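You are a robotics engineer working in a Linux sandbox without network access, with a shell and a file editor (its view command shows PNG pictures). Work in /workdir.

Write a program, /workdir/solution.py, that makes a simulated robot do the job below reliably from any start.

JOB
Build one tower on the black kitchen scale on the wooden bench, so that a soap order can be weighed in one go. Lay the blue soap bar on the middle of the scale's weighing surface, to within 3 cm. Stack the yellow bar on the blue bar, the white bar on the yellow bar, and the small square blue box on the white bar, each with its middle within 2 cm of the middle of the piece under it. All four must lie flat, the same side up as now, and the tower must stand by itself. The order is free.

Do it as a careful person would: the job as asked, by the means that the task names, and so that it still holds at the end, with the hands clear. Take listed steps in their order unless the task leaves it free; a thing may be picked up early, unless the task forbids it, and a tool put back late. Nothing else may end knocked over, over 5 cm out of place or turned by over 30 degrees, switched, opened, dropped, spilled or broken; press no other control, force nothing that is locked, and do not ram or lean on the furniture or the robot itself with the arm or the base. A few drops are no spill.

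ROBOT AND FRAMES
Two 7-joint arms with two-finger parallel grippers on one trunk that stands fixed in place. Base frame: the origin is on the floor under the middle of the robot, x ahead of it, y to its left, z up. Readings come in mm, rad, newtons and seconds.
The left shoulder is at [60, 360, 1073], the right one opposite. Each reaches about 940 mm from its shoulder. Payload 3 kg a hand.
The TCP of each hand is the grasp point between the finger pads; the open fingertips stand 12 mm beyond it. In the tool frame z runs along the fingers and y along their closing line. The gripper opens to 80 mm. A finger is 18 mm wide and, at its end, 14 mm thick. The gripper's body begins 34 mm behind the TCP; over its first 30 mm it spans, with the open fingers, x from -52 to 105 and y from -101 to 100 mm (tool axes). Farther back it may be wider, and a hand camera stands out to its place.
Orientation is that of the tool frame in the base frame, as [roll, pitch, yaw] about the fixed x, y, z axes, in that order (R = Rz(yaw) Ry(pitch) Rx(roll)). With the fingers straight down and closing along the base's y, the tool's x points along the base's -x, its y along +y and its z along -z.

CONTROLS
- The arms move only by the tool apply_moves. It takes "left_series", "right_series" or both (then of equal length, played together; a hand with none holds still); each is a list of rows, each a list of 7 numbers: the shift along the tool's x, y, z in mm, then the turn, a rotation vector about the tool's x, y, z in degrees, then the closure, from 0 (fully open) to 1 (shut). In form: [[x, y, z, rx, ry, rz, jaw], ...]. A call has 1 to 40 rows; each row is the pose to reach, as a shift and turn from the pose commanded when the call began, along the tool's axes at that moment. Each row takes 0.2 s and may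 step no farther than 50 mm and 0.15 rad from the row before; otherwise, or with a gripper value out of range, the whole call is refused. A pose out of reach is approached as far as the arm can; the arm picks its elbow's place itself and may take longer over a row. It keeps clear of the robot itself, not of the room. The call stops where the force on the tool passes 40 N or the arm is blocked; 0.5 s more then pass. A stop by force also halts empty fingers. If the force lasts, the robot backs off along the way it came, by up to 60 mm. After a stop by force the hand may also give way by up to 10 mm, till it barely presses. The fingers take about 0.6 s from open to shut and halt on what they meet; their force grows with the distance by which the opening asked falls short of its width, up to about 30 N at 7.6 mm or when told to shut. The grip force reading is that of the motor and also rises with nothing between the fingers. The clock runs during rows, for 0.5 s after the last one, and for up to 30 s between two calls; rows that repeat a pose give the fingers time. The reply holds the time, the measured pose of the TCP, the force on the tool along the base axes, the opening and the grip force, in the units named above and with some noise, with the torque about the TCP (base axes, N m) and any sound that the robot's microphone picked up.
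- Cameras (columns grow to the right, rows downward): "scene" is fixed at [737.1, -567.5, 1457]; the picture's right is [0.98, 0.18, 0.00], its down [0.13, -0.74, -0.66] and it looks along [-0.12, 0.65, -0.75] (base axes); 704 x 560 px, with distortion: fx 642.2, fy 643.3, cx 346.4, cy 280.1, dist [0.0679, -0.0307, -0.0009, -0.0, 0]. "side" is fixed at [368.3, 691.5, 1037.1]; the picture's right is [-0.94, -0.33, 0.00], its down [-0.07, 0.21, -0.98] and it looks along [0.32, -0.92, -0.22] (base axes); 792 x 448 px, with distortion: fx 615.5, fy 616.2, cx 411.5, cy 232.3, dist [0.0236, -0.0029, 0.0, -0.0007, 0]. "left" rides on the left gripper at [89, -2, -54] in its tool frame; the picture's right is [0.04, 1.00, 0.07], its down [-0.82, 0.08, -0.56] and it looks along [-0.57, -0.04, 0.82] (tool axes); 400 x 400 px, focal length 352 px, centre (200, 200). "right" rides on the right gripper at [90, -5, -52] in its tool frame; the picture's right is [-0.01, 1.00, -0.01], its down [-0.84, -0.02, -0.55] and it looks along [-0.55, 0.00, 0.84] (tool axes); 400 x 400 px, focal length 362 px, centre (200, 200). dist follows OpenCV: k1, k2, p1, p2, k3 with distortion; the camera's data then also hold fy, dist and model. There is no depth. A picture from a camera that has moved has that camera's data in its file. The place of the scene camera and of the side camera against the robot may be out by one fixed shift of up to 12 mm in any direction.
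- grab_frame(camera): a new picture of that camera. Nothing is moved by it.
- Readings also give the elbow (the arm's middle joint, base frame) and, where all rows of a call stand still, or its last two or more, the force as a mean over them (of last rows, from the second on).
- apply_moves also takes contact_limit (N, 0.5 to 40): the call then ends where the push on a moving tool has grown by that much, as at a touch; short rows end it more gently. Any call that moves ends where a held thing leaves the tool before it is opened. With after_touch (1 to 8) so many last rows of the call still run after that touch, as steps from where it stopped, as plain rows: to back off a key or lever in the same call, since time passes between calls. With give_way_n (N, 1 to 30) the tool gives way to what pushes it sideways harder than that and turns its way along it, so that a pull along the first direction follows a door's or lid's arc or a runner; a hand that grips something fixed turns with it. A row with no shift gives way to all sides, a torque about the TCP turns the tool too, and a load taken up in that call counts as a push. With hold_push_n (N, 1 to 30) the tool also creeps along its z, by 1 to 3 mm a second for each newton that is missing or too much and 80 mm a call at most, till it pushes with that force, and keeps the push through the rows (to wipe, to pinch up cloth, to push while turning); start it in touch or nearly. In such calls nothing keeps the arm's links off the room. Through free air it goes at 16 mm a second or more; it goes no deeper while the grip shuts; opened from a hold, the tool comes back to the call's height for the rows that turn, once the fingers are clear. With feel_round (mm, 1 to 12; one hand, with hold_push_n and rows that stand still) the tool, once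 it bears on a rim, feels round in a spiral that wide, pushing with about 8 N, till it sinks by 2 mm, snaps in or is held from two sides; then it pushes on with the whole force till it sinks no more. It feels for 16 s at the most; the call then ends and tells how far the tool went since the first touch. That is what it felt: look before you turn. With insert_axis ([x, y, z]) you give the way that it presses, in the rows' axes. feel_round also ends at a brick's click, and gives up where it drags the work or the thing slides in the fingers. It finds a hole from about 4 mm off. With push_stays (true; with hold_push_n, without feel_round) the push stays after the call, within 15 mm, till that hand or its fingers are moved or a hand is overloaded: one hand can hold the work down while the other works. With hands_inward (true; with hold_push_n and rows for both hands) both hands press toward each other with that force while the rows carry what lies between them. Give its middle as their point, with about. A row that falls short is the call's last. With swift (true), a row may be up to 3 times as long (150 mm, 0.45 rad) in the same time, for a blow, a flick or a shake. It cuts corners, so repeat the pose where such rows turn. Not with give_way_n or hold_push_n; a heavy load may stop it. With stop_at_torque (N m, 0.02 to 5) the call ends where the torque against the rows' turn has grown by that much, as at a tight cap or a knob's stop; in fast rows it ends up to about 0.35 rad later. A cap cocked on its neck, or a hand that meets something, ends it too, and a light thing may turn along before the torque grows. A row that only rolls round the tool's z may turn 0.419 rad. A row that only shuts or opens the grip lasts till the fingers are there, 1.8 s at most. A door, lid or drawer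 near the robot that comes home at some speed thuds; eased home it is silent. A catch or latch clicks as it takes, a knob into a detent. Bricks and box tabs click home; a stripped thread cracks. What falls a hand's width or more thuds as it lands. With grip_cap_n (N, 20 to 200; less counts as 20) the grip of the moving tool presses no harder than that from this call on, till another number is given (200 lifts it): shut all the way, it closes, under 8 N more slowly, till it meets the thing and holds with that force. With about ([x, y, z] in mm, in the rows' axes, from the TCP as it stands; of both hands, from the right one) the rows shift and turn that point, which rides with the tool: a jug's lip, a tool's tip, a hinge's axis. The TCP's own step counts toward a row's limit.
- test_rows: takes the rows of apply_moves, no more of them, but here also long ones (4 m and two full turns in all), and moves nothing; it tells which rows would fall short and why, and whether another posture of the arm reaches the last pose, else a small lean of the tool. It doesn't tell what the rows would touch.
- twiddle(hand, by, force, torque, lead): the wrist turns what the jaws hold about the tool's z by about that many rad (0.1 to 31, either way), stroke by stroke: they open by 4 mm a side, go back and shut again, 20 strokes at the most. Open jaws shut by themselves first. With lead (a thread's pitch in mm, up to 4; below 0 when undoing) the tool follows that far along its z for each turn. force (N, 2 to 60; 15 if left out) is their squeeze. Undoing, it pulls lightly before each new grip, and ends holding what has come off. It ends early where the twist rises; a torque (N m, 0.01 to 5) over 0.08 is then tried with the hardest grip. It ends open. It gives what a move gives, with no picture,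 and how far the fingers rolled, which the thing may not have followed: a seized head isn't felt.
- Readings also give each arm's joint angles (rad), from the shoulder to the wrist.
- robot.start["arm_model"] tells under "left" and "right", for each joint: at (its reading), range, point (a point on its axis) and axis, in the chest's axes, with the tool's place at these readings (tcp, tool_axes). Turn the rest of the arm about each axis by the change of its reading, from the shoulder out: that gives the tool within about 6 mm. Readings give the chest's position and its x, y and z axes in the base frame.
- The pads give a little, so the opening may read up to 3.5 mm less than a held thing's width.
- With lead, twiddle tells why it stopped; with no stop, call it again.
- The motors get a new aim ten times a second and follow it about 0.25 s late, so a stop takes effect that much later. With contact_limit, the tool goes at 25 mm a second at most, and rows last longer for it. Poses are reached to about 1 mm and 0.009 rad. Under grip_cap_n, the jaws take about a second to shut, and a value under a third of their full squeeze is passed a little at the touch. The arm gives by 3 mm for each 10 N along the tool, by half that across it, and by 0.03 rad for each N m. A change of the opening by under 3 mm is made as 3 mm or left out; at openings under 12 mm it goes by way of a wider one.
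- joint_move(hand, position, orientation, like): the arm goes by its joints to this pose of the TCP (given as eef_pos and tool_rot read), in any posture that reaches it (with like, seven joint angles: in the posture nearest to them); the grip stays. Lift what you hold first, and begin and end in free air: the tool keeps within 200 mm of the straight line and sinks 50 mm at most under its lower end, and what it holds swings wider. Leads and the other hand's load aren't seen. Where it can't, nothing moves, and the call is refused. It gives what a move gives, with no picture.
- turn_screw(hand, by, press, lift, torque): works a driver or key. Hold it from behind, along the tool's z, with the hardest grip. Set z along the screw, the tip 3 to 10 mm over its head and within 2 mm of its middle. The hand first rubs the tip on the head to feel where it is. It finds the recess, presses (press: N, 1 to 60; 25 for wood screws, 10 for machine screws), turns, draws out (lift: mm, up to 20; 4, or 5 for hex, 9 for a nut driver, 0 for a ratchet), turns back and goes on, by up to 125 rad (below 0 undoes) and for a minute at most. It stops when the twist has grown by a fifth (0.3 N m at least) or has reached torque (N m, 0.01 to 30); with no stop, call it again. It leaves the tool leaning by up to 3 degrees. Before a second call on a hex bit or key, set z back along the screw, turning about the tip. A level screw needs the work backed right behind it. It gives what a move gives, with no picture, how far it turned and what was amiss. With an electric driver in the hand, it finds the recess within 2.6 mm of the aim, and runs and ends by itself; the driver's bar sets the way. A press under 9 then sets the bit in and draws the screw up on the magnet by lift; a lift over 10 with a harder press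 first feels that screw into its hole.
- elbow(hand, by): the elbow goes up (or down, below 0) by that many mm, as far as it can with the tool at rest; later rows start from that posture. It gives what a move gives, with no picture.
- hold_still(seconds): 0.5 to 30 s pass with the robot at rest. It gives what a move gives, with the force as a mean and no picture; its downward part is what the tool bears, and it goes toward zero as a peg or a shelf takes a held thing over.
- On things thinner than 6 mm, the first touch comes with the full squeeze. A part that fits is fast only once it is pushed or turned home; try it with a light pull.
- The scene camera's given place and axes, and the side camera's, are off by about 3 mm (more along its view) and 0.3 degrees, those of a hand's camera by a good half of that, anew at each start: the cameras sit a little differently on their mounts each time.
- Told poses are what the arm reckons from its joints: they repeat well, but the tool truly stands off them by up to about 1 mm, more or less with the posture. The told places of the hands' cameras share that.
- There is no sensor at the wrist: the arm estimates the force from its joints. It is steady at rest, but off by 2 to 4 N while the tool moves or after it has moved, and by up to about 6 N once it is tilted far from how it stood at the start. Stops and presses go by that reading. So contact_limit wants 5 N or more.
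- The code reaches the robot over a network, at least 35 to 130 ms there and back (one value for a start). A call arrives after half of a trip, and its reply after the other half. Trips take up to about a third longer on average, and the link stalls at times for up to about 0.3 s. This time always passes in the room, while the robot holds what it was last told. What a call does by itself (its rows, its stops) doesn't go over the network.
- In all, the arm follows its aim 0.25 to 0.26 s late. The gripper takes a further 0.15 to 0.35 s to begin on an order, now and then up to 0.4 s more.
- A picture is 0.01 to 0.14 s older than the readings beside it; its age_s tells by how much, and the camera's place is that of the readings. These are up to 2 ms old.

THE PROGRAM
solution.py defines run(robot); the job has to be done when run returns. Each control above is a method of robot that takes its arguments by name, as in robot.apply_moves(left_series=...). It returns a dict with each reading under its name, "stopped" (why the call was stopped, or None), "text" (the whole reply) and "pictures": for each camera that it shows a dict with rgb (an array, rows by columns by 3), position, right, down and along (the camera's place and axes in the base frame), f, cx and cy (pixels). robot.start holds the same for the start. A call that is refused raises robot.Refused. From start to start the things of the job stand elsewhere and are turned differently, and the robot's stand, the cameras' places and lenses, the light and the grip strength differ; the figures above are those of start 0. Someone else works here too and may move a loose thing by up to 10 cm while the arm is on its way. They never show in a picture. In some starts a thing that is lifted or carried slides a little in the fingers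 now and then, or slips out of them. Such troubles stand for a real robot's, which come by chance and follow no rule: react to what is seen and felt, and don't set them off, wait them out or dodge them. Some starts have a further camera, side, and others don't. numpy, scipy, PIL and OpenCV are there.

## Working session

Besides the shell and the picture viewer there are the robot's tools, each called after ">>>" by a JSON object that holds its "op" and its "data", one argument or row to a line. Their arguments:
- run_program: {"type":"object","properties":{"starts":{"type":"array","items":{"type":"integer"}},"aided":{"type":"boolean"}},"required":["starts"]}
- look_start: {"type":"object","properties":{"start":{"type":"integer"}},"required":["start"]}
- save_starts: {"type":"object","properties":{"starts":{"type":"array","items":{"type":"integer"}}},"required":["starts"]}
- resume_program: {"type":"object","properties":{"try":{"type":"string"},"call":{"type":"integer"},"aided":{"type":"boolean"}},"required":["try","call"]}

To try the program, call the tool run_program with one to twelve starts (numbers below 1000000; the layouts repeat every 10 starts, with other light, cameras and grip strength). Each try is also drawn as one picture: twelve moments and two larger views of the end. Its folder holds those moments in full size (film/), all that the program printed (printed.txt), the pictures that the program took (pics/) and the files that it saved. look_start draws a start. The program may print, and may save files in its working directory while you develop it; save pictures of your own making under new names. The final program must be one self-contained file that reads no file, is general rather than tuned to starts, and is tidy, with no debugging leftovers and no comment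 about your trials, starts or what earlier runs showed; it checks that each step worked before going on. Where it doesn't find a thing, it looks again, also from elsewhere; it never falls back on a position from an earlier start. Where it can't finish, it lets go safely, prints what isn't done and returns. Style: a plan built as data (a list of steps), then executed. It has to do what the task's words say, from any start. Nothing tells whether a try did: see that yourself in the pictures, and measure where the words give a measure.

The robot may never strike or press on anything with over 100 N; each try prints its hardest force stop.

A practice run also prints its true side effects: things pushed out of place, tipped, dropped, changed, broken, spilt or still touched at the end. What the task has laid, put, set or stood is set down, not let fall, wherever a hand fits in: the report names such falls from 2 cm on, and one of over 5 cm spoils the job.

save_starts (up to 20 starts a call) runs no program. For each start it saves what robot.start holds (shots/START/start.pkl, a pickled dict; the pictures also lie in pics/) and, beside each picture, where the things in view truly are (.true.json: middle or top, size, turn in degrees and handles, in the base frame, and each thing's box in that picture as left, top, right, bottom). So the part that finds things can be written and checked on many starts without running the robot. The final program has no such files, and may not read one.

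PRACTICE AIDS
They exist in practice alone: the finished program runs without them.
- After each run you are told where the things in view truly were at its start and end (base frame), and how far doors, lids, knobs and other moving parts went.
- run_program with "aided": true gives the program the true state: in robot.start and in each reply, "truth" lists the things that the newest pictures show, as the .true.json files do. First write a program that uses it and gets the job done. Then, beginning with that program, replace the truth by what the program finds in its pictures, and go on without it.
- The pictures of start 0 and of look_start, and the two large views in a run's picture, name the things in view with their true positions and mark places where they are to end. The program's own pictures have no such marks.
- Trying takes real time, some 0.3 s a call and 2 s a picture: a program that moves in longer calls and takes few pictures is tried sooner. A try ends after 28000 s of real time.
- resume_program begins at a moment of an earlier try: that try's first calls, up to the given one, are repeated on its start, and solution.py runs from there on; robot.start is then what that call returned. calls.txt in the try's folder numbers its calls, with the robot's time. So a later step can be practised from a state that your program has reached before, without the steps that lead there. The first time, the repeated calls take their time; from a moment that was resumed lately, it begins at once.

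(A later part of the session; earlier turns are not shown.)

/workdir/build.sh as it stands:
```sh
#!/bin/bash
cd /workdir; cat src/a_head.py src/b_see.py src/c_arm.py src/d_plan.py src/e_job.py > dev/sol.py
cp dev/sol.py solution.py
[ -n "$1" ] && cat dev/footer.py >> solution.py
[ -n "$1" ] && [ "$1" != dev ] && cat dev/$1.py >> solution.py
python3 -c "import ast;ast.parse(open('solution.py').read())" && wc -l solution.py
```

```bash
cd /workdir && cat src/b_see.py
```

```text
# ---------------------------------------------------------------------------- shapes


@dataclass(frozen=True)
class Kind:
    """What a thing is like. The size is nominal; the fit adjusts it to the pictures."""
    label: str
    size: tuple
    rounding: tuple
    fill: float = 0.6
    grip_cap: float = 40.0
    printed: bool = False


KINDS = {
    "scale": Kind("kitchen scale", (220, 170, 18), (20, 20, 2)),
    "blue": Kind("blue bar", (100, 55, 36), (5, 5, 5)),
    "yellow": Kind("yellow bar", (100, 55, 36), (5, 5, 5)),
    "white": Kind("white bar", (100, 55, 36), (5, 5, 5)),
    "box": Kind("blue box", (45, 45, 20), (1, 1, 1), fill=0.25, grip_cap=20.0, printed=True),
}
UP = np.array([0.0, 0.0, 1.0])
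SIGNS = np.array(list(itertools.product((-1.0, 1.0), repeat=3)))
OCTANT = np.array([d for d in itertools.product((0.0, 1.0), repeat=3) if any(d)])
OCTANT /= np.linalg.norm(OCTANT, axis=1, keepdims=True)


def turn(axis, degrees):
    """The rotation about the x, y or z axis."""
    return cv2.Rodrigues(np.eye(3)["xyz".index(axis)] * np.radians(degrees))[0]


def wrap(angle, period=360):
    return (angle + period / 2) % period - period / 2


def ramp(value, zero, one):
    return np.clip((value - zero) / (one - zero), 0, 1)


def grid(xs, ys, z=0.0):
    """Points on a level plane, as an array of len(xs) by len(ys) by 3."""
    x, y = np.meshgrid(xs, ys, indexing="ij")
    return np.stack([x, y, np.full(x.shape, float(z))], -1)


@dataclass(frozen=True, eq=False)
class Block:
    """A thing's size and pose; the columns of rot are its length, width and height axes, as it lies now."""
    name: str
    size: np.ndarray
    centre: np.ndarray
    rot: np.ndarray

    @staticmethod
    def nominal(name, on_side, centre, rot):
        return Block(name, np.array(KINDS[name].size, float)[[0, 2, 1] if on_side else [0, 1, 2]], centre, rot)

    @property
    def yaw(self):
        return float(np.degrees(np.arctan2(self.rot[1, 0], self.rot[0, 0])))

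    @property
    def leans(self):
        return self.rot[2, 2] < np.cos(np.radians(6))

    @property
    def on_side(self):
        return self.size[2] > self.size[1]

    @property
    def symmetry(self):
        return 90 if self.size[1] > 0.85 * self.size[0] else 180

    @property
    def height(self):
        return float(np.abs(self.rot[2]) @ self.size)

    @property
    def top(self):
        return self.centre[2] + self.height / 2

    @property
    def foot(self):
        return self.centre[2] - self.height / 2

    def local(self, points):
        return (points - self.centre) @ self.rot

    def world(self, points):
        return points @ self.rot.T + self.centre

    def shifted(self, by):
        return replace(self, centre=self.centre + by)

    def turned(self, degrees):
        """The block turned about its own height axis."""
        return replace(self, rot=self.rot @ turn("z", degrees))

    def widened(self, by):
        return replace(self, size=self.size + (2 * by, 2 * by, 0))

    def apart(self, other):
        """The level distance between the two blocks' middles."""
        return float(np.linalg.norm((self.centre - other.centre)[:2]))

    def surface(self):
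        """Points whose convex hull is the block with its edges rounded."""
        rounding = np.array(KINDS[self.name].rounding)
        corner = self.size / 2 - rounding + OCTANT * rounding
        return self.world((SIGNS[:, None] * corner).reshape(-1, 3))

    def filling(self, inset=0.0):
        """Points that fill the block, less a rim."""
        ticks = [np.linspace(-0.5, 0.5, int(extent / 16) + 2) * extent for extent in self.size - 2 * inset]
        return self.world(np.array(list(itertools.product(*ticks))))

    def gap(self, others, inset=0.0):
        """How far the block, less a rim, is from the nearest of the others; below 0 where they overlap."""
        points = self.filling(inset)
        return min((other.distance(points).min() for other in others), default=np.inf)

    def distance(self, points):
        """How far the points are from the block; below 0 inside it."""
        out = np.abs(self.local(points)) - self.size / 2
        return np.linalg.norm(np.maximum(out, 0), axis=-1) + np.minimum(out.max(-1), 0)

    def covers(self, point, margin=0.0):
        """Whether the point lies over or under the block."""
        return self.distance(np.array([point[0], point[1], self.centre[2]])) < margin

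    def hides(self, eye, points):
        """Which of the points are hidden behind the block from the eye."""
        start = self.local(eye)
        ray = self.local(points) - start
        ray = np.where(np.abs(ray) < 1e-9, 1e-9, ray)
        a, b = (-self.size / 2 - start) / ray, (self.size / 2 - start) / ray
        enter, leave = np.minimum(a, b).max(-1), np.maximum(a, b).min(-1)
        return (enter < leave) & (leave > 0) & (enter < 0.995)


# ---------------------------------------------------------------------------- seeing


class View:
    """One picture with its camera, and how much each pixel looks like each thing."""

    def __init__(self, picture, blockers=()):
        self.eye = np.array(picture["position"], float)
        self.axes = np.array([picture["right"], picture["down"], picture["along"]], float)
        self.focal = np.array([picture["f"], picture.get("fy", picture["f"])])
        self.middle = np.array([picture["cx"], picture["cy"]]) - 0.5
        self.dist = picture.get("dist", np.zeros(5))
        self.blockers = list(blockers)
        rgb = cv2.GaussianBlur(np.asarray(picture["rgb"], np.float32), (0, 0), 1.0)
        logs = np.log(rgb + 12)
        self.colour = np.dstack([logs[..., 1] - logs[..., 0], logs[..., 2] - logs[..., 1], rgb.max(-1)])
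        self.maps, self.telling = {}, {}

    def rays(self, points):
        """The points' undistorted picture coordinates and their depths."""
        local = (points - self.eye) @ self.axes.T
        depth = np.maximum(local[..., 2:], 5.0)
        return local[..., :2] / depth, depth[..., 0]

    def project(self, points):
        x, y = np.moveaxis(self.rays(points)[0], -1, 0)
        k1, k2, p1, p2, k3 = self.dist
        r = np.minimum(x * x + y * y, 1.0)
        gain = 1 + r * (k1 + r * (k2 + r * k3))
        bent = [x * gain + 2 * p1 * x * y + p2 * (r + 2 * x * x), y * gain + p1 * (r + 2 * y * y) + 2 * p2 * x * y]
        return np.stack(bent, -1) * self.focal + self.middle

    def sees(self, points, others=(), border=3):
        pixels = self.project(points)
        seen = ((pixels > border) & (pixels < np.array(self.colour.shape[1::-1]) - 1 - border)).all(-1)
        for block in (*self.blockers, *others):
            seen &= ~block.hides(self.eye, points)
        return seen

    @staticmethod
    def read(image, pixels):
        """The image's values at a two-dimensional array of pixel positions."""
        return cv2.remap(image, pixels.astype(np.float32), None, cv2.INTER_LINEAR, borderMode=cv2.BORDER_REPLICATE)

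    def colours_at(self, points, others):
        """The colours at those points of a grid that can be seen."""
        return self.read(self.colour, self.project(points))[self.sees(points, others)]

    def wood_colour(self, bench_points, others):
        """The bench's typical colour in this picture, or None if too little of it shows."""
        colours = self.colours_at(bench_points, others)
        green, blue, level = colours.T
        colours = colours[(green < -0.1) & (blue < -0.25) & (blue > -1.15) & (level > 35)]
        if len(colours) < 60:
            return None
        wood = np.median(colours, 0)
        for radius in (0.25, 0.15):
            near = np.linalg.norm(colours[:, :2] - wood[:2], axis=1) < radius
            wood = np.median(colours[near], 0) if near.any() else wood
        return wood

    def classify(self, wood, things):
        """Rate the pixels from 0 to 1 for each thing, by their colour against that of the wood."""
        green, blue, level = np.moveaxis(self.colour, -1, 0)
        paler = green - wood[0] + blue - wood[1]
        light = level / wood[2]
        violet = blue - 0.5 * np.minimum(green, 0)
        # In warm light the box's sides are grey: still cooler than the wood or the white bar.
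        warm = wood[1] + 0.2
        for bar in (thing for thing in things if thing.name == "white"):
            top = bar.world(grid(np.linspace(-0.4, 0.4, 15), np.linspace(-0.35, 0.35, 9), 0.5) * bar.size)
            colours = self.colours_at(top, [thing for thing in things if thing is not bar])
            if len(colours) > 10:
                warm = max(warm, np.median(colours[:, 1]))
        bluish = ramp(blue - warm, 0.08, 0.2) * ramp(green - blue, 0.16, 0.06)
        dark_red = ramp(blue - wood[1] - 1.3 * (green - wood[0]), 0.12, 0.28) * ramp(green - wood[0], 0.12, 0.04)
        maps = {
            "wood": ramp(np.hypot(green - wood[0], blue - wood[1]), 0.24, 0.14) * ramp(light, 0.25, 0.4),
            "scale": ramp(light, 0.62, 0.38) * ramp(paler, 0.12, 0.3) * ramp(green + blue, 0.35, 0.15),
            "blue": ramp(green + 0.5 * blue, 0.02, 0.26),
            "yellow": ramp(wood[1] - blue + 0.5 * (green - wood[0]), 0.07, 0.3) * ramp(green - wood[0], -0.4, -0.25),
            "white": ramp(paler, 0.1, 0.32) * ramp(violet, 0.22, 0.12) * ramp(green, 0.25, 0.12) * ramp(light, 0.4, 0.6),
            "box": np.maximum(bluish * np.maximum(ramp(light, 0.3, 0.5), ramp(np.hypot(green, blue), 0.1, 0.18)),
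                              dark_red * ramp(light, 0.9, 0.7)),
        }
        self.maps = {name: image.astype(np.float32) for name, image in maps.items()}
        # The box is printed in dark red and light blue; only the blue tells it from other things.
        light_blue = maps["box"] * ramp(violet, -0.03, 0.06) * ramp(green, -0.22, -0.1) * ramp(light, 0.3, 0.55)
        self.telling = dict(self.maps, box=light_blue.astype(np.float32))
        return self

    def outline(self, block, others):
        """Visible points round the block's silhouette, their outward normals, and the visible share."""
        surface = block.surface()
        flat = self.rays(surface)[0]
        hull = cv2.convexHull(flat.astype(np.float32), returnPoints=False).ravel()
        loop = np.append(hull, hull[0])
        run = np.append(0, np.cumsum(np.linalg.norm(np.diff(surface[loop], axis=0), axis=1)))
        at = (np.arange(120) + 0.5) * run[-1] / 120
        points = np.stack([np.interp(at, run, column) for column in surface[loop].T], -1)
        along = np.diff(flat[loop], axis=0)[np.searchsorted(run, at) - 1]
        normals = along[:, ::-1] * (1, -1) / (np.linalg.norm(along, axis=1, keepdims=True) + 1e-12)
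        normals *= np.sign(((self.rays(points)[0] - flat.mean(0)) * normals).sum(-1, keepdims=True))
        seen = self.sees(points, others)
        return points[seen], normals[seen], seen.mean()

    def edges(self, name, points, normals, reach):
        """How many pixels out along each normal the thing's colour ends, and how clearly."""
        pixels = self.project(points)
        span = int(np.clip(reach * self.focal[0] / np.median(self.rays(points)[1]), 3, 70))
        width = 3 if span < 10 else 5
        steps = np.arange(-span - width, span + width + 1)
        lines = pixels[:, None] + normals[:, None] * steps[:, None]
        sums = np.pad(np.cumsum(self.read(self.maps[name], lines), axis=1), ((0, 0), (1, 0)))
        i = np.arange(width, width + 2 * span + 1)
        inside, outside = (sums[:, i] - sums[:, i - width]) / width, (sums[:, i + width + 1] - sums[:, i + 1]) / width
        colours = self.read(self.colour, lines)
        colours[..., 2] = 0.6 * np.log(colours[..., 2] + 12)
        change = np.linalg.norm(colours[:, i + 1] - colours[:, i - 1], axis=-1)
        # A sharp change of colour counts too, unless the thing's colour goes on beyond it.
        grain = np.percentile(change, 25)
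        clarity = inside - outside + 0.5 * ramp(change, 0.015 + grain, 0.08 + 2 * grain) * (1 - outside)
        best = np.argmax(clarity * (1 - 0.25 * (steps[i] / span) ** 2), axis=1)
        near = (change ** 2 + 1e-9) * (np.abs(steps[i] - steps[i][best, None]) <= 2)
        return near @ steps[i] / near.sum(1), clarity[np.arange(len(best)), best]

    def match(self, block, others):
        """How well the picture bears the block out, from 0 to 1, and how much of its outline shows."""
        points, normals, share = self.outline(block, others)
        if len(points) < 12:
            return 0.0, share
        offset, clarity = self.edges(block.name, points, normals, 3)
        slack = np.maximum(1.8, 1.5 * self.focal[0] / self.rays(points)[1])
        support = np.mean((np.abs(offset) < slack) & (clarity > 0.25))
        inner = block.centre + (points - block.centre) * np.array([0.9, 0.7, 0.45])[:, None, None]
        fill = self.read(self.telling[block.name], self.project(inner))[self.sees(inner, others)]
        full = KINDS[block.name].fill
        return float(support * ramp(fill.mean(), full / 3, full)) if len(fill) else 0.0, share

    def shows_print(self, block, others):
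        """Whether the block's upper face is printed or plain; None if that is not clear."""
        ticks = np.linspace(-0.33, 0.33, 15)
        levels = self.colours_at(block.world(grid(ticks, ticks, 0.5) * block.size), others)[:, 2] + 12
        if len(levels) < 180:
            return None
        contrast = 1 - np.percentile(levels, 10) / np.percentile(levels, 80)
        return None if 0.22 < contrast < 0.35 else bool(contrast > 0.3)

    def bench_around(self, block, others):
        """The share of the block's surroundings that is bench, scale or another known thing."""
        points, normals, _ = self.outline(block, others)
        if not len(points):
            return 0.0
        ring = points + 12 * normals @ self.axes[:2]
        ground = self.maps["wood"] if block.name == "scale" else np.maximum(self.maps["wood"], self.maps["scale"])
        known = np.zeros(len(ring), bool)
        for other in others:
            known |= other.hides(self.eye, self.eye + 2 * (ring - self.eye))
        return float(np.maximum(self.read(ground, self.project(ring[None]))[0], known).mean())


@dataclass(frozen=True)
class Freedom:
    """How far a fit may take a block from its first guess: shifts, turns and shares of its size."""
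    shift: tuple
    turn: tuple
    size: float = 0.0


SLIDING = Freedom((100, 100, 0), (0, 0, 60))
SIZING = Freedom((100, 100, 0), (0, 0, 60), 0.02)
FLOATING = Freedom((100, 100, 40), (0, 0, 60))
LEANING = Freedom((100, 100, 30), (25, 25, 60))
GOOD_MATCH, FOUND_MATCH, FAIR_MATCH = 0.75, 0.55, 0.4


def fit(block, views, others=(), freedom=SLIDING, reaches=(14, 14, 9, 6, 3, 3)):
    """Move the block till its outline lies on the edges in the views. Returns it and its match."""
    spread = np.concatenate([freedom.shift, np.radians(freedom.turn), np.full(2, freedom.size)])
    moved = np.zeros(8)
    for reach in reaches:
        slopes, offsets, weights = [], [], []
        for view in views:
            points, normals, _ = view.outline(block, others)
            if len(points) < 12:
                continue
            offset, clarity = view.edges(block.name, points, normals, reach)
            flat, depth = view.rays(points)
            pull = normals @ view.axes[:2] - (normals * flat).sum(-1, keepdims=True) * view.axes[2]
            pull *= (view.focal[0] / depth)[:, None]
            growth = (pull @ block.rot * block.local(points))[:, :2]
            slopes.append(np.hstack([pull, np.cross(points - block.centre, pull), growth]) * spread)
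            offsets.append(offset)
            weights.append(0.15 * ramp(clarity, 0.15, 0.6))
        if not slopes:
            return block, 0.0
        slopes, offsets, weights = np.vstack(slopes), np.concatenate(offsets), np.concatenate(weights)
        step, left = np.zeros(8), np.zeros(len(offsets))
        for _ in range(5):
            usual = max(1.0, 1.5 * float(np.median(np.abs(left))))
            weighted = slopes.T * weights / (1 + (left / usual) ** 2)
            step = np.linalg.solve(weighted @ slopes + np.eye(8), weighted @ offsets - moved)
            left = offsets - slopes @ step
        moved += step
        step = step * spread
        block = replace(block, centre=block.centre + step[:3], rot=cv2.Rodrigues(step[3:6])[0] @ block.rot,
                        size=block.size * np.exp([*step[6:], 0]))
    rated = [view.match(block, others) for view in views]
    match = min((match * ramp(share, 0.05, 0.25) for match, share in rated if share > 0), default=0.0)
    return block, float(match * ramp(np.abs(moved * spread)[6:].max(), 0.16, 0.09))


def polish(block, views, others, freedom):
    """Like fit, but where the result is doubtful it also tries from guesses a little to each side."""
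    best = fit(block, views, others, freedom)
    if best[1] < 0.85:
        # A dark front face may be missed, which puts the block too far from the eye.
        to_eye = (views[0].eye - block.centre) * (1, 1, 0) / (views[0].eye[2] - block.centre[2])
        for nudge in (block.height / 2 * to_eye, *(10 * best[0].rot.T[:2]), *(-10 * best[0].rot.T[:2])):
            guess = replace(block, centre=best[0].centre + nudge * (1, 1, 0), rot=best[0].rot)
            best = max(best, fit(guess, views, others, freedom, (5, 4, 3, 3)), key=lambda f: f[1])
    return best


def fit_leaning(block, view, others, level):
    """Like fit, for a block that may lean and has its lowest edge at the level."""
    def settled(block):
        ray = block.centre - view.eye
        return block.shifted(ray * (level - block.foot) / ray[2])

    block = fit(settled(block), [view], others, LEANING, reaches=(20, 14, 9, 6, 3, 3))[0]
    if not block.leans:
        block = replace(block, rot=turn("z", block.yaw))
    block, match = fit(settled(block), [view], others, reaches=(6, 3, 3))
    return block, match * (block.rot[2, 2] > 0.65)


def recognise(block, view, others):
    """The block itself if the view bears it out or cannot show it, a copy if it has moved a little, else None."""
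    play = max(7.0, 0.055 * block.size[0])
    near, staying = fit(block, [view], others, reaches=(7, 5, 3, 3))
    staying *= near.apart(block) < play
    if staying >= 0.9 or view.outline(block, others)[2] < 0.25:
        return block
    moved, match = fit(block, [view], others, reaches=(35, 30, 20, 12, 6, 3))
    if moved.apart(block) >= play and match >= max(GOOD_MATCH, staying + 0.15):
        return moved
    return block if staying >= FAIR_MATCH else None


def blobs(view, name, size, others, support, level):
    """The places over the support, at this level, where the picture shows most of a thing's colour, best first."""
    cell = 4.0
    xs, ys = (np.arange(-extent, extent, cell) for extent in support.size[:2] / 2 + 100)
    plane = support.world(grid(xs, ys, level - support.centre[2]))
    top = (view.read(view.telling[name], view.project(plane)) * view.sees(plane, others)).astype(np.float32)
    sigma = np.sqrt(size[0] * size[1]) / 3.5 / cell
    inner, outer = (cv2.GaussianBlur(top, (0, 0), s, borderType=cv2.BORDER_CONSTANT) for s in (sigma, 2.5 * sigma))
    response = inner - outer
    peaks = (response == cv2.dilate(response, np.ones((9, 9)))) & (response > 0.08)
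    return [place for place in plane[peaks][np.argsort(-response[peaks])] if support.covers(place, 20)]


def fits_at(place, name, view, others, level, freedom):
    """Fits for a thing seen at the place, resting at the level: flat, then on its side, then leaning."""
    upright = []
    for on_side in (False, True):
        guess = Block.nominal(name, on_side, place, np.eye(3))
        guess = guess.shifted((level - guess.foot) * UP)
        rough = [fit(guess.turned(yaw), [view], others, reaches=(25, 18, 12, 6)) for yaw in range(0, guess.symmetry, 30)]
        block, match = polish(max(rough, key=lambda f: f[1])[0], [view], others, freedom)
        yield block, match
        upright.append(block)
        if name == "scale":
            return
    for block, (axis, angle) in itertools.product(upright, (("x", 25), ("x", -25), ("y", 18), ("y", -18))):
        if block.gap(others) < 30:
            yield fit_leaning(replace(block, rot=block.rot @ turn(axis, angle)), view, others, level)


def search(name, view, others, support, freedom=SLIDING):
    """Look for a thing that rests on the support. Yields the ways that it could lie there, with their matches."""
    size = np.array(KINDS[name].size, float)
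    props = [other for other in others if other.top > support.top + 4]
    for place in blobs(view, name, size, others, support, support.top + size[2] / 2)[:4]:
        for block, match in fits_at(place, name, view, others, support.top, freedom):
            rests = block.gap(props) < 10 if block.leans else support.covers(block.centre, 6)
            if match > 0 and rests and block.gap(others, inset=8) > 0:
                match *= ramp(view.outline(block, others)[2], 0.25, 0.7)
                match *= np.interp(view.bench_around(block, others), (0.05, 0.35, 0.8), (0, 0.7, 1))
                yield block, float(match)
                if match >= 0.9:
                    break


def face_display(scale, views, others):
    """The scale with its length axis pointing from the pale display towards the weighing surface."""
    patch = grid(np.linspace(0.33, 0.40, 6), np.linspace(-0.12, 0.12, 12), 0.5) * scale.size
    lead = 0.0
    for view in views:
        back, front = (view.colours_at(scale.world(patch * (end, 1, 1)), others)[:, 2] for end in (-1, 1))
        if min(len(back), len(front)) > 20:
            lead += np.log((np.median(back) + 12) / (np.median(front) + 12))
    towards = lead if lead else scale.rot[0, 0]
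    return scale if towards > 0 else scale.turned(180)


def find_bench(view, scale, area):
    """The part of the bench top that lies in the area: it ends at the first long, sharp edge behind the scale."""
    middle = np.array([*scale.centre[:2], scale.foot])

    def edge(rot):
        out = np.arange(np.abs(rot[:, 0] @ scale.rot) @ scale.size / 2 + 40, 400, 2.0)
        points = middle + grid(out, np.linspace(-280, 280, 50)) @ rot.T
        colours = view.read(view.colour, view.project(points))
        colours[..., 2] = 0.4 * np.log(colours[..., 2] + 12)
        change = np.linalg.norm(colours[4:] - colours[:-4], axis=-1)
        seen = view.sees(points[2:-2])
        strength = np.array([np.percentile(c[s], 35) if s.sum() > 15 else 0.0 for c, s in zip(change, seen)])
        if strength.max() < 0.09:
            return 0.0, out[-1]
        first = int(np.argmax(strength >= 0.09))
        peak = first + int(np.argmax(strength[first:first + 4]))
        return strength[peak], out[peak + 2]

    rot = max((turn("z", yaw) for yaw in sorted(range(-12, 13), key=abs)), key=lambda rot: edge(rot)[0])
    far, near = edge(rot)[1], middle[0] - area.centre[0] + area.size[0] / 2
    size = np.array([far + near, *area.size[1:]])
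    return Block("bench", size, middle + rot @ [(far - near) / 2, 0, -size[2] / 2], rot)
```

```bash
cd /workdir && cat src/c_arm.py src/d_plan.py; cat dev/inject.py
```

```text
# ---------------------------------------------------------------------------- hands and arms

HANDS = ("left", "right")
FULL_OPENING = 80.0
CAMERA = np.array([90.0, 0.0, -53.0])
# The space in front of the robot that is searched until the bench has been found.
WORK_AREA = Block("bench", np.array([600.0, 900.0, 20.0]), np.array([780.0, 0.0, 740.0]), np.eye(3))


@dataclass(frozen=True, eq=False)
class Pose:
    """The place of the TCP and the tool's axes."""
    at: np.ndarray
    rot: np.ndarray

    @staticmethod
    def holding(held, block):
        """The pose that brings a block, given in the tool's frame, to where the other block is."""
        rot = block.rot @ held.rot.T
        return Pose(block.centre - rot @ held.centre, rot)

    @staticmethod
    def touching(point, rot):
        """The pose in which the fingertips' lower edges are level with the point and either side of it."""
        return Pose(point - rot @ [-9 * np.sign(rot[2, 0]), 0, 12], rot)

    def shifted(self, by):
        return Pose(self.at + by, self.rot)

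    def back(self, distance):
        return self.shifted(-distance * self.rot[:, 2])

    def at_height(self, z):
        return self.shifted((z - self.at[2]) * UP)

    def turn_to(self, other):
        """The rotation vector, in degrees about the tool's axes, that leads to the other pose."""
        return Rotation.from_matrix(self.rot.T @ other.rot).as_rotvec(degrees=True)

    def towards(self, other, step, angle):
        """Evenly spaced poses on the straight way to the other pose."""
        shift, twist = other.at - self.at, self.turn_to(other)
        count = int(max(np.linalg.norm(shift) / step, np.linalg.norm(twist) / angle)) + 1
        return [Pose(self.at + share * shift, self.rot @ cv2.Rodrigues(np.radians(share * twist))[0])
                for share in np.arange(1, count + 1) / count]

    def inside(self, block):
        """The block in the tool's frame."""
        return replace(block, centre=(block.centre - self.at) @ self.rot, rot=self.rot.T @ block.rot)

    def outside(self, block):
        """The block, given in the tool's frame, in the base frame."""
        return replace(block, centre=self.rot @ block.centre + self.at, rot=self.rot @ block.rot)


def attitude(heading, lean):
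    """Fingers down and leaning towards the heading, with the camera on that side, where it looks straight down."""
    return turn("z", heading) @ turn("y", -lean) @ np.diag([1.0, -1.0, -1.0])


def hand_parts(opening):
    """Fingers, gripper, wrist and camera as blocks in the tool's frame."""
    spans = [((-22, -102, -46), (22, 102, -34)), ((-32, -102, -95), (32, 102, -46)),
             ((-53, -25, -95), (-30, 25, -46)), ((-50, -50, -260), (50, 50, -95)),
             ((30, -12, -92), (80, 12, -68)), ((80, -22, -92), (124, 22, -48))]
    for side in (-1, 1):
        pad = side * opening / 2
        spans += [((-9, pad, -8), (9, pad + side * 14, 12)), ((-11, pad, -34), (11, pad + side * 26, -8))]
    return [Block("hand", np.abs(np.subtract(b, a)), np.add(a, b) / 2, np.eye(3)) for a, b in spans]


@lru_cache(maxsize=None)
def hand_points(opening):
    """Points that fill the hand, in the tool's frame."""
    return np.vstack([part.filling() for part in hand_parts(opening)])


def hand_is_clear(poses, opening, obstacles):
    points = np.vstack([hand_points(opening) @ pose.rot.T + pose.at for pose in poses])
    return all(block.distance(points).min() > 2 for block in obstacles)


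class Arm:
    """An arm's kinematics, to tell beforehand whether it can follow a way."""

    # The arm waits low, high or drawn in, whichever hides least from the scene camera; the elbow swings in or out.
    READY = np.array([[-0.08, -0.42, 0.0, 2.64, 0.0, 0.92, -3.1],
                      [-0.08, -0.5, 0.0, 2.06, 0.0, 1.59, -3.1],
                      [0.18, -0.58, 0.32, 2.74, 0.21, 0.97, -2.69]])
    SWING = np.array([1.0, 0.0, -1.0, 0.0, -0.55, 0.0, 0.44])

    def __init__(self, model, chest, axes, eye):
        self.zero, self.limits = np.array(model["at"]), np.array(model["range"])
        self.points, self.axes = np.array(model["point"]) @ axes + chest, np.array(model["axis"]) @ axes
        self.axes /= np.linalg.norm(self.axes, axis=1, keepdims=True)
        self.tool = Pose(np.array(model["tcp"]) @ axes + chest, (np.array(model["tool_axes"]) @ axes).T)
        area = WORK_AREA.world(grid(np.linspace(-0.4, 0.3, 15), np.linspace(-0.42, 0.42, 25), 1.0) * WORK_AREA.size)
        hidden = [np.any([block.hides(eye, area) for block in self.blocks(joints)], 0).mean() for joints in self.READY]
        waiting = self.READY[np.argmin(np.maximum(hidden, 0.03))]
        self.ready = self.forward(waiting)[0]
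        self.postures = [self.solve(waiting + swing * self.SWING, self.ready, 5)[0]
                         for swing in (0, 0.25, -0.25, 0.5, -0.5, -0.75, 0.75)]

    def forward(self, joints):
        """The tool's pose, the joints' places and the Jacobian (in m and rad)."""
        rot, shift, points, axes = np.eye(3), np.zeros(3), [], []
        for point, axis, angle in zip(self.points, self.axes, joints - self.zero):
            points.append(rot @ point + shift)
            axes.append(rot @ axis)
            swing = cv2.Rodrigues(axes[-1] * angle)[0]
            rot, shift = swing @ rot, swing @ (shift - points[-1]) + points[-1]
        pose, points = Pose(rot @ self.tool.at + shift, rot @ self.tool.rot), np.array(points)
        return pose, points, np.hstack([np.cross(axes, pose.at - points) / 1000, axes]).T

    def blocks(self, joints, opening=FULL_OPENING):
        """The upper arm, the forearm and the hand as blocks."""
        pose, points, _ = self.forward(joints)
        links = [Block("arm", np.array([np.linalg.norm(b - a) + 130, 140, 140]), (a + b) / 2, np.linalg.svd([b - a])[2].T)
                 for a, b in points[[[1, 3], [3, 5]]]]
        return links + [pose.outside(part.widened(6)) for part in hand_parts(opening)]

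    def solve(self, joints, aim, rounds):
        """The nearest joint angles for the aim, the joints' places, and the strain, which is 1 or less at ease."""
        for _ in range(rounds):
            pose, points, jacobian = self.forward(joints)
            miss = np.concatenate([(aim.at - pose.at) / 1000, cv2.Rodrigues(aim.rot @ pose.rot.T)[0].ravel()])
            joints = joints + jacobian.T @ np.linalg.solve(jacobian @ jacobian.T + 1e-5 * np.eye(6), miss)
        margin = max(1e-3, np.minimum(joints - self.limits[:, 0], self.limits[:, 1] - joints).min())
        agility = max(1e-3, np.linalg.svd(jacobian, compute_uv=False)[-1])
        return joints, points, max(0.3 / margin, 0.07 / agility, np.linalg.norm(miss) / 0.015)

    def reaches(self, pose):
        """Whether the wrist can get near enough to the pose with the elbow still bent."""
        shoulder, elbow, wrist = self.points[[1, 3, 5]]
        off = (wrist - self.tool.at) @ self.tool.rot
        to = (shoulder - pose.at) @ pose.rot
        stretch = np.hypot(np.hypot(*to[:2]) - np.hypot(*off[:2]), to[2] - off[2])
        return stretch < np.linalg.norm(elbow - shoulder) + np.linalg.norm(wrist - elbow) - 5

    def strain(self, joints, way, obstacles, limit):
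        """The worst strain on the way from the ready pose; infinite past the limit or if the forearm meets a thing."""
        worst, forearm = 0.0, []
        for start, end in zip([self.ready, *way], way):
            for aim in start.towards(end, 40, 8):
                joints, points, strain = self.solve(joints, aim, 2)
                worst = max(worst, strain)
                if worst > limit:
                    return np.inf
                forearm += [points[5], points[6], (points[3] + 2 * points[5]) / 3]
        return worst if all(block.distance(np.array(forearm)).min() > 70 for block in obstacles) else np.inf


class Setback(Exception):
    """Something is not as expected, so the job has to take stock."""


class Body:
    """The two hands, moved on straight ways, with the newest readings."""

    def __init__(self, robot):
        self.robot, self.state = robot, robot.start
        chest, axes = np.array(self.state["chest position"]), np.array(self.state["chest axes"])
        eye = np.array(self.state["pictures"]["scene"]["position"])
        self.arms = {hand: Arm(self.state["arm_model"][hand], chest, axes, eye) for hand in HANDS}
        self.closure, self.held_width = dict.fromkeys(HANDS, 0.0), dict.fromkeys(HANDS)

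    def call(self, control, **arguments):
        try:
            self.state = control(**arguments)
        except self.robot.Refused as refusal:
            raise Setback(f"a move was refused: {refusal}") from refusal

    def pose(self, hand):
        rot = Rotation.from_euler("xyz", self.state[f"{hand}_tool_rot"]).as_matrix()
        return Pose(np.array(self.state[f"{hand}_eef_pos"], float), rot)

    def gap(self, hand):
        return self.state[f"{hand}_finger_gap"]

    def joints(self, hand):
        return np.array(self.state[f"{hand}_joint angles"])

    def holds(self, hand):
        return self.held_width[hand] is not None and self.gap(hand) > self.held_width[hand] - 10

    def is_at(self, hand, aim):
        pose = self.pose(hand)
        return np.linalg.norm(pose.at - aim.at) < 5 and np.linalg.norm(pose.turn_to(aim)) < 3

    def move(self, hand, aim, step=30, **options):
        """Move towards the aim by so many mm a row. Returns why the move was stopped, or None."""
        path, loaded = self.pose(hand).towards(aim, step, 6), self.holds(hand)
        for first in range(0, len(path), 40):
            here = self.pose(hand)
            rows = [[*((pose.at - here.at) @ here.rot), *here.turn_to(pose), self.closure[hand]]
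                    for pose in path[first:first + 40]]
            self.call(self.robot.apply_moves, **{f"{hand}_series": np.array(rows).tolist()}, **options)
            stopped = self.state["stopped"]
            if loaded and stopped and self.state[f"{hand}_gripper_force"] < 5:
                self.call(self.robot.hold_still, seconds=0.5)
            if loaded and not self.holds(hand):
                raise Setback("the piece slipped out of the fingers")
            if stopped:
                return stopped
        return None

    def go(self, hand, aim, step=30):
        """Move through free air, and make sure that the hand arrives."""
        stopped = self.move(hand, aim, step)
        if not self.is_at(hand, aim):
            raise Setback(f"the {hand} hand did not arrive: {stopped or 'it fell short'}")

    def feel(self, hand, aim, step=1.5, force=6):
        """Creep towards the aim. Returns whether something was touched; a touch counts if it repeats."""
        last = None
        for _ in range(8):
            if not self.move(hand, aim, step, contact_limit=force):
                return False
            here = self.pose(hand).at
            if last is not None and np.linalg.norm(here - last) < 1.5:
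                break
            last = here
        return True

    def set_opening(self, hand, opening, **options):
        self.closure[hand], self.held_width[hand] = float(np.clip(1 - opening / FULL_OPENING, 0, 1)), None
        row = [0.0] * 6 + [self.closure[hand]]
        self.call(self.robot.apply_moves, **{f"{hand}_series": [row] * 3}, **options)

    def grip(self, hand, width, force):
        """Shut the fingers. Returns whether they hold something of this width."""
        self.set_opening(hand, 0, grip_cap_n=force)
        if abs(self.gap(hand) - width) < 8:
            self.held_width[hand] = self.gap(hand)
        return self.holds(hand)

    def take_posture(self, hand, joints):
        """At the ready pose or near it, bring the arm into this posture."""
        ready = self.arms[hand].ready
        if np.abs(self.joints(hand) - joints).max() > 0.08:
            self.call(self.robot.joint_move, hand=hand, position=ready.at.tolist(), like=joints.tolist(),
                      orientation=Rotation.from_matrix(ready.rot).as_euler("xyz").tolist())

    def park(self, hand, free_height):
        """Draw the hand back along its fingers to the free height and bring it to the ready pose."""
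        arm, pose = self.arms[hand], self.pose(hand)
        if self.is_at(hand, arm.ready):
            return
        if pose.at[2] < free_height:
            self.move(hand, pose.back((free_height - pose.at[2]) / -pose.rot[2, 2]), 20)
        heading = np.degrees(np.arctan2(pose.rot[1, 0], pose.rot[0, 0]))
        self.move(hand, Pose(arm.ready.at, attitude(heading, 0)), 40)
        self.take_posture(hand, arm.postures[0])


# ---------------------------------------------------------------------------- choosing a way

HIGH_LOOK, LOW_LOOK, RETREAT = 170, 60, 110
CARRY_CLEARANCE = 20
DRAG_OPENING, DRAG_LENGTH = 14, 90
LEANS = (20, 15, 25, 10, 30, 35, 40, 45, 0, -10, -20, -30)
WORST_STRAIN = 3.5


@dataclass(frozen=True)
class Grip:
    """How a hand takes a piece: its turn and lean on it, the TCP's height and offset, and the room kept from others."""
    hand: str
    quarter: int
    lean: float
    height: float
    along: float
    opening: float
    room: float

    def pose(self, piece):
        piece = piece.turned(self.quarter)
        at = piece.world(np.array([self.along, 0, self.height - piece.size[2] / 2]))
        return Pose(at, piece.rot @ attitude(0, self.lean))

    def manner(self, piece):
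        return piece.name, self.hand, round(wrap(piece.yaw + self.quarter) / 45), self.lean


@dataclass(frozen=True, eq=False)
class Place:
    """Where a piece could be set down: the point under its middle, the hand's heading, and how the piece is tipped."""
    cost: float
    point: np.ndarray
    heading: float
    roll: float = 0.0
    pitch: float = 0.0

    def goal(self, piece, quarter):
        rot = turn("z", self.heading) @ turn("y", self.pitch) @ turn("z", -quarter) @ turn("x", self.roll)
        piece = replace(piece, centre=self.point, rot=rot)
        return piece.shifted(piece.height / 2 * UP)


@dataclass(frozen=True, eq=False)
class Route:
    """The poses that a hand passes from its ready pose on, and the posture to begin in."""
    cost: float
    hand: str
    way: list
    opening: float = FULL_OPENING
    manner: tuple = ()
    posture: np.ndarray = None


def easiest(routes, arms, obstacles):
    """Of the routes, given by rising cost, the best once the arm's strain is added; None if none can be followed."""
    best = None
    for route in routes:
        if best and route.cost >= best.cost:
            break
        arm = arms[route.hand]
        for posture in arm.postures:
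            limit = min(WORST_STRAIN, 0.8 + (best.cost - route.cost) / 15) if best else WORST_STRAIN
            strain = arm.strain(posture, route.way, obstacles, limit)
            if strain < limit:
                best = replace(route, cost=route.cost + 15 * max(0.0, strain - 0.8), posture=posture)
    return best


def side_cost(arm, point):
    """Each hand prefers its own side."""
    return abs(point[1] - arm.ready.at[1]) / 30


def look_routes(arms, point, distances):
    """The routes that bring a hand to these distances from the point, by rising cost."""
    routes = []
    for (hand, arm), lean, heading in itertools.product(arms.items(), LEANS[:7], (0, -25, 25)):
        way = [Pose(point, attitude(heading, lean)).back(distance) for distance in distances]
        if all(map(arm.reaches, way)):
            routes.append(Route(abs(lean - 20) + abs(heading) / 3 + side_cost(arm, point), hand, way))
    return sorted(routes, key=lambda route: route.cost)


def can_approach(pose, opening, piece, obstacles):
    """Whether the hand can come to the pose along its fingers, with the piece in sight of its camera."""
    poses = [pose.back(distance) for distance in (0, 30, LOW_LOOK, HIGH_LOOK)]
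    eye = poses[-1].at + pose.rot @ CAMERA
    return not any(block.hides(eye, piece.centre) for block in obstacles) and hand_is_clear(poses, opening, obstacles)


def grips(arms, piece, failures):
    """The ways to take the piece that are within reach, with their costs."""
    lowest = min(22.0, piece.size[2] - 2)
    heights = [lowest + higher for higher in (0, 4, 8, 13, 21, 28) if lowest + higher <= piece.size[2] + 4]
    for hand, quarter, lean, height, along, (play, room) in itertools.product(
            HANDS, range(0, 360, piece.symmetry), LEANS, heights, (0, -0.18, 0.18, -0.33, 0.33),
            ((25, 6), (16, 4), (11, 0))):
        opening = min(FULL_OPENING, round(piece.size[1]) + play)
        grip = Grip(hand, quarter, lean, height, along * piece.size[0], opening, room)
        if arms[hand].reaches(grip.pose(piece)):
            yield (0.8 * abs(lean - 20) + 0.15 * abs(wrap(piece.yaw + quarter)) + 2 * (height - lowest) + 100 * abs(along)
                   + (25 - play) + side_cost(arms[hand], piece.centre) + 12 * failures[grip.manner(piece)]), grip


def transfer_routes(arms, piece, places, obstacles, carry_level, failures):
    """The routes that carry the piece to one of the places with the hand clear, by rising cost.

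    The obstacles are a function of the hand and of the room to be kept.
    """
    pairs = itertools.product(grips(arms, piece, failures), places)
    clear, offered = {}, set()
    for (cost, grip), place in sorted(pairs, key=lambda pair: pair[0][0] + pair[1].cost):
        if clear.get(grip) is False or (grip.manner(piece), place) in offered:
            continue
        take, things = grip.pose(piece), obstacles(grip.hand, grip.room)
        if grip not in clear:
            clear[grip] = can_approach(take, grip.opening, piece, things) and hand_is_clear([take], grip.opening, [piece])
        put = grip.pose(place.goal(piece, grip.quarter))
        poses = [put.back(distance) for distance in (0, 30, RETREAT)]
        if clear[grip] and arms[grip.hand].reaches(put) and hand_is_clear(poses, grip.opening, things):
            offered.add((grip.manner(piece), place))
            hanging = max(take.at[2] - piece.foot, put.at[2] - place.point[2])
            level = max(carry_level, piece.foot + CARRY_CLEARANCE) + hanging
            way = [take.back(HIGH_LOOK), take, take.at_height(level), put.at_height(level), put, put.back(RETREAT)]
            yield Route(cost + place.cost, grip.hand, way, grip.opening, grip.manner(piece))


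def drag_routes(arms, piece, shifts, obstacles, failures):
    """The routes that set the fingertips on the piece and draw it by one of the shifts, by rising cost."""
    routes = []
    for (rank, shift), (hand, arm), heading, lean, along in itertools.product(
            enumerate(shifts), arms.items(), range(-120, 121, 30), (0, 20, 35, 50), (0, -0.3, 0.3)):
        touch = Pose.touching(piece.world(piece.size * (along, 0, 0.5)), attitude(heading, lean))
        way = [touch.back(HIGH_LOOK), touch, touch.shifted(shift), touch.shifted(shift).back(RETREAT)]
        manner = piece.name, hand, heading, lean, along
        cost = 5 * rank + 0.15 * abs(heading) + 0.5 * abs(lean - 20) + 60 * abs(along) + side_cost(arm, piece.centre)
        if arm.reaches(touch):
            routes.append(Route(cost + 12 * failures[manner], hand, way, DRAG_OPENING, manner))
    for route in sorted(routes, key=lambda route: route.cost):
        things = obstacles(route.hand, 3)
        if can_approach(route.way[1], DRAG_OPENING, piece, things) and hand_is_clear(route.way[2:], DRAG_OPENING, things):
            yield route

# dev only: let pieces fall during the carry, to practise recovery
_rng = np.random.default_rng(int(_t.time() * 1000) % 100000)
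_drops = Counter()
_plain = _Proxy.__getattr__
_carry = Job.carry
def _named(self, name, *a, **k):
    global _name
    _name = name if len(a) > 1 else 'blue'
    return _carry(self, name, *a, **k)
Job.carry = _named
ROUNDS = 30
def _faulty(s, n):
    f = _plain(s, n)
    if n != 'apply_moves': return f
    def g(**k):
        key = 'left_series' if 'left_series' in k else 'right_series'; h = key[:-7]; rows = k[key]
        last = [r for _, _, r in s.log if isinstance(r, dict) and h + '_tool_rot' in r][-1]
        d = Rotation.from_euler('xyz', last[h + '_tool_rot']).as_matrix() @ rows[-1][:3]
        if len(k) == 1 and rows[0][6] == 1 and last[h + '_finger_gap'] > 15 and np.hypot(*d[:2]) > 40 and _drops[_name] < _LIMIT[_name]:
            _drops[_name] += 1
            cut = max(0, len(rows) - int(_rng.integers(4, 9)))
            rows = [[*r[:6], 1.0 if i < cut else 0.0] for i, r in enumerate(rows[:cut + 4])]
            f(**{key: rows}); r = dict(f(**{key: [[0.] * 6 + [1.]] * 3})); r['stopped'] = 'dropped'
            for cam in ('scene', 'side'):
                T = _plain(s, 'grab_frame')(camera=cam).get('truth', []); T = [t for t in (T['things'] if isinstance(T, dict) else T) if 'soap' in t['name'] or 'box' in t['name']]
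                if len(T) == 4: break
            print('DROP', _name, np.round(r[h + '_eef_pos']), len(s.log), [(*map(int, t['centre']), t['tilt']) for t in T if t['tilt'] > 2])
            return r
        return f(**k)
    return g
_Proxy.__getattr__ = _faulty
_LIMIT = dict(blue=0, yellow=1, white=1, box=4)

import builtins as _b
_seen = Counter()
def print(*a):
    t = ' '.join(map(str, a)); _seen[t] += 1
    if 'slipped' in t: return
    if _seen[t] > 5: raise RuntimeError('stuck')
    _b.print(t.replace('Setback: the ', '- '))
_drag = Job.drag
def _told(self, name, spots):
    _b.print('drag', name, np.round(self.things[name].centre)); return _drag(self, name, spots)
Job.drag = _told

_check = Job.check_tower
def _end(self, layers):
    _check(self, layers); T = self.robot.grab_frame(camera='scene').get('truth', [])
    _b.print('TILTS', [t['tilt'] for t in (T['things'] if isinstance(T, dict) else T) if 'tilt' in t])
PLAN[-1] = Step(_end, (LAYERS,))
```

```bash
cd /workdir && ./build.sh dev && cat dev/footer.py dev/trace.py dev/replay.py dev/common.py && ls runs | tail -12 && cat runs/016_start8*/printed.txt && cat runs/016_start2*/printed.txt
```

```text
1346 solution.py


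# dev only
import pickle as _pk, time as _t, traceback as _tb
_run = run
class _Proxy:
    def __init__(s, r): s._r = r; s.start = r.start; s.Refused = r.Refused; s.log = [('start', {}, r.start)]
    def __getattr__(s, n):
        def f(**k):
            try: r = getattr(s._r, n)(**k)
            except s._r.Refused as e:
                s.log.append((n, k, str(e))); raise
            s.log.append((n, k, r if n == 'grab_frame' else {a: b for a, b in r.items() if a != 'pictures'})); return r
        return f
def run(robot):
    p = _Proxy(robot); t = _t.process_time()
    try: _run(p)
    except Exception: print(_tb.format_exc()[-700:])
    finally:
        _pk.dump(p.log, open('log.pkl', 'wb')); print('cpu', round(_t.process_time() - t), 'calls', len(p.log))
import sys,pickle,glob,numpy as np
from scipy.spatial.transform import Rotation
np.set_printoptions(precision=1,suppress=True,linewidth=200)
p=sorted(glob.glob(f'/workdir/runs/*_start{sys.argv[1]}/log.pkl'))[-1]; L=pickle.load(open(p,'rb'))
a,b=(int(sys.argv[2]),int(sys.argv[3])) if len(sys.argv)>2 else (1,len(L))
for i,(n,k,r) in enumerate(L):
    if not a<=i<b: continue
    if isinstance(r,str): print(i,n,'REFUSED',r[:150]); continue
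    if n=='grab_frame': print(i,'look',k['camera']); continue
    h=k.get('hand') or ('left' if 'left_series' in k else 'right')
    R=Rotation.from_euler('xyz',r[h+'_tool_rot']).as_matrix()
    print(i,n[:5],h[0],f"t{r['time']:.0f}",np.array(r[h+'_eef_pos']),f"h{np.degrees(np.arctan2(R[1,0],R[0,0])):.0f} l{np.degrees(np.arcsin(R[2,0])):.0f} g{r[h+'_finger_gap']:.0f} Fz{r[h+'_ft_force'][2]:.0f}",'G' if 'contact_limit' in k else '',np.array(r[h+'_joint angles']) if n=='joint_move' or len(sys.argv)>4 else '',(r['stopped'] or '')[:60])
import sys,pickle,glob,numpy as np
from ev3 import *
import sol
class End(Exception): pass
class Replay:
    class Refused(Exception): pass
    def __init__(s,start,upto=None):
        p=sorted(glob.glob(f'/workdir/runs/*_start{start}/log.pkl'))[-1]; s.L=pickle.load(open(p,'rb')); s.start=s.L[0][2]; s.i=0; s.upto=upto or len(s.L)-1
    def __getattr__(s,n):
        def f(**k):
            if s.i>=s.upto: raise End()
            s.i+=1; m,kk,r=s.L[s.i]
            if m!=n: raise End(f'diverged at {s.i}: {m} vs {n}')
            if isinstance(r,str): raise s.Refused(r)
            return r
        return f
def replay(start,upto=None):
    r=Replay(start,upto); J=[]; init=sol.Job.__init__
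    def grab(self,robot): init(self,robot); J.append(self)
    sol.Job.__init__=grab
    try: sol.run(r)
    except End as e: print('end',r.i,e)
    sol.Job.__init__=init
    return J[0],r
if __name__=='__main__':
    j,r=replay(int(sys.argv[1]),int(sys.argv[2]) if len(sys.argv)>2 else None)
    for n,t in j.things.items(): print(n,t.centre,t.size,round(t.yaw,1))
    print('bench',j.bench.centre,j.bench.size,j.bench.yaw,'far',j.bench.local(j.things['scale'].centre)[0]-j.bench.size[0]/2,'shift',j.scene_shift)
import pickle, json, numpy as np, cv2
def load(s): return pickle.load(open(f'/workdir/shots/{s}/start.pkl','rb'))
def truth(s):
    T=json.load(open(f'/workdir/shots/{s}/pics/000_scene.true.json'))['things']
    bars=[t for t in T if t['name']=='laundry soap bar']
    out=dict(zip(['blue','yellow','white'],bars))
    for t in T:
        if t['name']=='laundry blue box': out['box']=t
        if t['name']=='kitchen scale': out['scale']=t
        if t['name']=='kitchen scale pan': out['pan']=t
    return out
def project(c,P):
    d=np.asarray(P,float)-c['position']
    z=d@c['along']; x=d@c['right']/z; y=d@c['down']/z
    if 'dist' in c:
        k1,k2,p1,p2,k3=c['dist']; r=x*x+y*y; g=1+r*(k1+r*(k2+r*k3))
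        x,y=x*g+2*p1*x*y+p2*(r+2*x*x), y*g+p1*(r+2*y*y)+2*p2*x*y
    return np.stack([c['f']*x+c['cx'],c.get('fy',c['f'])*y+c['cy']],-1)
import glob
def corners(t,shrink=0):
    s=np.array(t['size'])/2-shrink; a=np.radians(t['yaw']); R=np.array([[np.cos(a),-np.sin(a),0],[np.sin(a),np.cos(a),0],[0,0,1]])
    return np.array([[i,j,k] for i in(-1,1) for j in(-1,1) for k in(-1,1)])*s@R.T+t['centre']
def dataset(pattern=('002','004','005'),starts=True):
    out=[]
    if starts:
      for p in sorted(glob.glob('/workdir/shots/*'),key=lambda p:int(p.split('/')[-1])):
        s=int(p.split('/')[-1]); d=load(s); t=truth(s)
        if 'scale' not in t: t['scale']=dict(centre=[t['pan']['top'][0]-18*np.cos(np.radians(t['pan']['yaw']+90)),t['pan']['top'][1]-18*np.sin(np.radians(t['pan']['yaw']+90)),t['pan']['top'][2]-9],size=[170,220,18],yaw=t['pan']['yaw'],foot_top_z=[t['pan']['top'][2]-18,t['pan']['top'][2]])
        for c in d['pictures']: out.append(dict(run=f's{s}',tag='start',cam=c,pic=d['pictures'][c],W=t,state=d))
    for p in sorted(glob.glob('/workdir/runs/*/log.pkl')):
        if p.split('/')[-2][:3] not in pattern: continue
        for tag,c,r in pickle.load(open(p,'rb')):
            if 'all' not in r: continue
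            t=r['all']
            if 'scale' not in t: t['scale']=dict(centre=[t['pan']['top'][0]-18*np.cos(np.radians(t['pan']['yaw']+90)),t['pan']['top'][1]-18*np.sin(np.radians(t['pan']['yaw']+90)),t['pan']['top'][2]-9],size=[170,220,18],yaw=t['pan']['yaw'],foot_top_z=[t['pan']['top'][2]-18,t['pan']['top'][2]])
            out.append(dict(run=p.split('/')[-2],tag=tag,cam=c,pic=r['pictures'][c],W=t,state=r['state']))
    return out
def tmask(pic,t,shrink=0):
    m=np.zeros(pic['rgb'].shape[:2],np.uint8); C=corners(t,shrink)
    if ((C-pic['position'])@pic['along']).min()<5: return m>0
    cv2.fillConvexPoly(m,cv2.convexHull(project(pic,C).astype(np.int32)),1); return m>0
014_start6
014_start9
015_start1
015_start3
015_start6
015_start9
016_start0
016_start2
016_start4
016_start5
016_start7
016_start8
DROP yellow [765.  37. 838.] 52 []
DROP white [791.   6. 874.] 105 []
- blue bar is not where it was expected.
drag blue [794.  20. 778.]
- white bar is not where it was expected.
- white bar is not where it was expected.
- white bar is not where it was expected.
- white bar is not where it was expected.
- white bar is not where it was expected.
- white bar had to be moved aside first.
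- blue box is not where it was expected.
- blue box is not where it was expected.
- blue box is not where it was expected.
- blue box is not where it was expected.
- blue box is not where it was expected.
.py", line 1137, in approach
    piece = self.locate(name, hand, within)
  File "solution.py", line 1125, in locate
    raise Setback(f"the {KINDS[name].label} is not where it was expected")
<run_path>.- blue box is not where it was expected

During handling of the above exception, another exception occurred:

Traceback (most recent call last):
  File "solution.py", line 1343, in run
    try: _run(p)
         ~~~~^^^
  File "solution.py", line 1317, in run
    print(f"Setback: {setback}.")
    ~~~~~^^^^^^^^^^^^^^^^^^^^^^^^
  File "solution.py", line 1386, in print
    if _seen[t] > 5: raise RuntimeError('stuck')
                     ^^^^^^^^^^^^^^^^^^^^^^^^^^^
RuntimeError: stuck

cpu 97 calls 349
- yellow bar is not where it was expected.
DROP yellow [772. -70. 852.] 62 [(733, -3, 788, 90)]
- yellow bar had the wrong side up.
DROP white [770. -70. 876.] 138 [(832, -230, 770, 90)]
- white bar had the wrong side up.
DROP box [733. -17. 906.] 215 []
- blue box is not where it was expected.
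- blue box is not where it was expected.
DROP box [726. -12. 908.] 250 [(716, 24, 766, 29)]
- blue box is not where it was expected.
- blue box is not where it was expected.
- blue box is not where it was expected.
.py", line 1137, in approach
    piece = self.locate(name, hand, within)
  File "solution.py", line 1125, in locate
    raise Setback(f"the {KINDS[name].label} is not where it was expected")
<run_path>.- blue box is not where it was expected

During handling of the above exception, another exception occurred:

Traceback (most recent call last):
  File "solution.py", line 1343, in run
    try: _run(p)
         ~~~~^^^
  File "solution.py", line 1317, in run
    print(f"Setback: {setback}.")
    ~~~~~^^^^^^^^^^^^^^^^^^^^^^^^
  File "solution.py", line 1386, in print
    if _seen[t] > 5: raise RuntimeError('stuck')
                     ^^^^^^^^^^^^^^^^^^^^^^^^^^^
RuntimeError: stuck

cpu 35 calls 294
```

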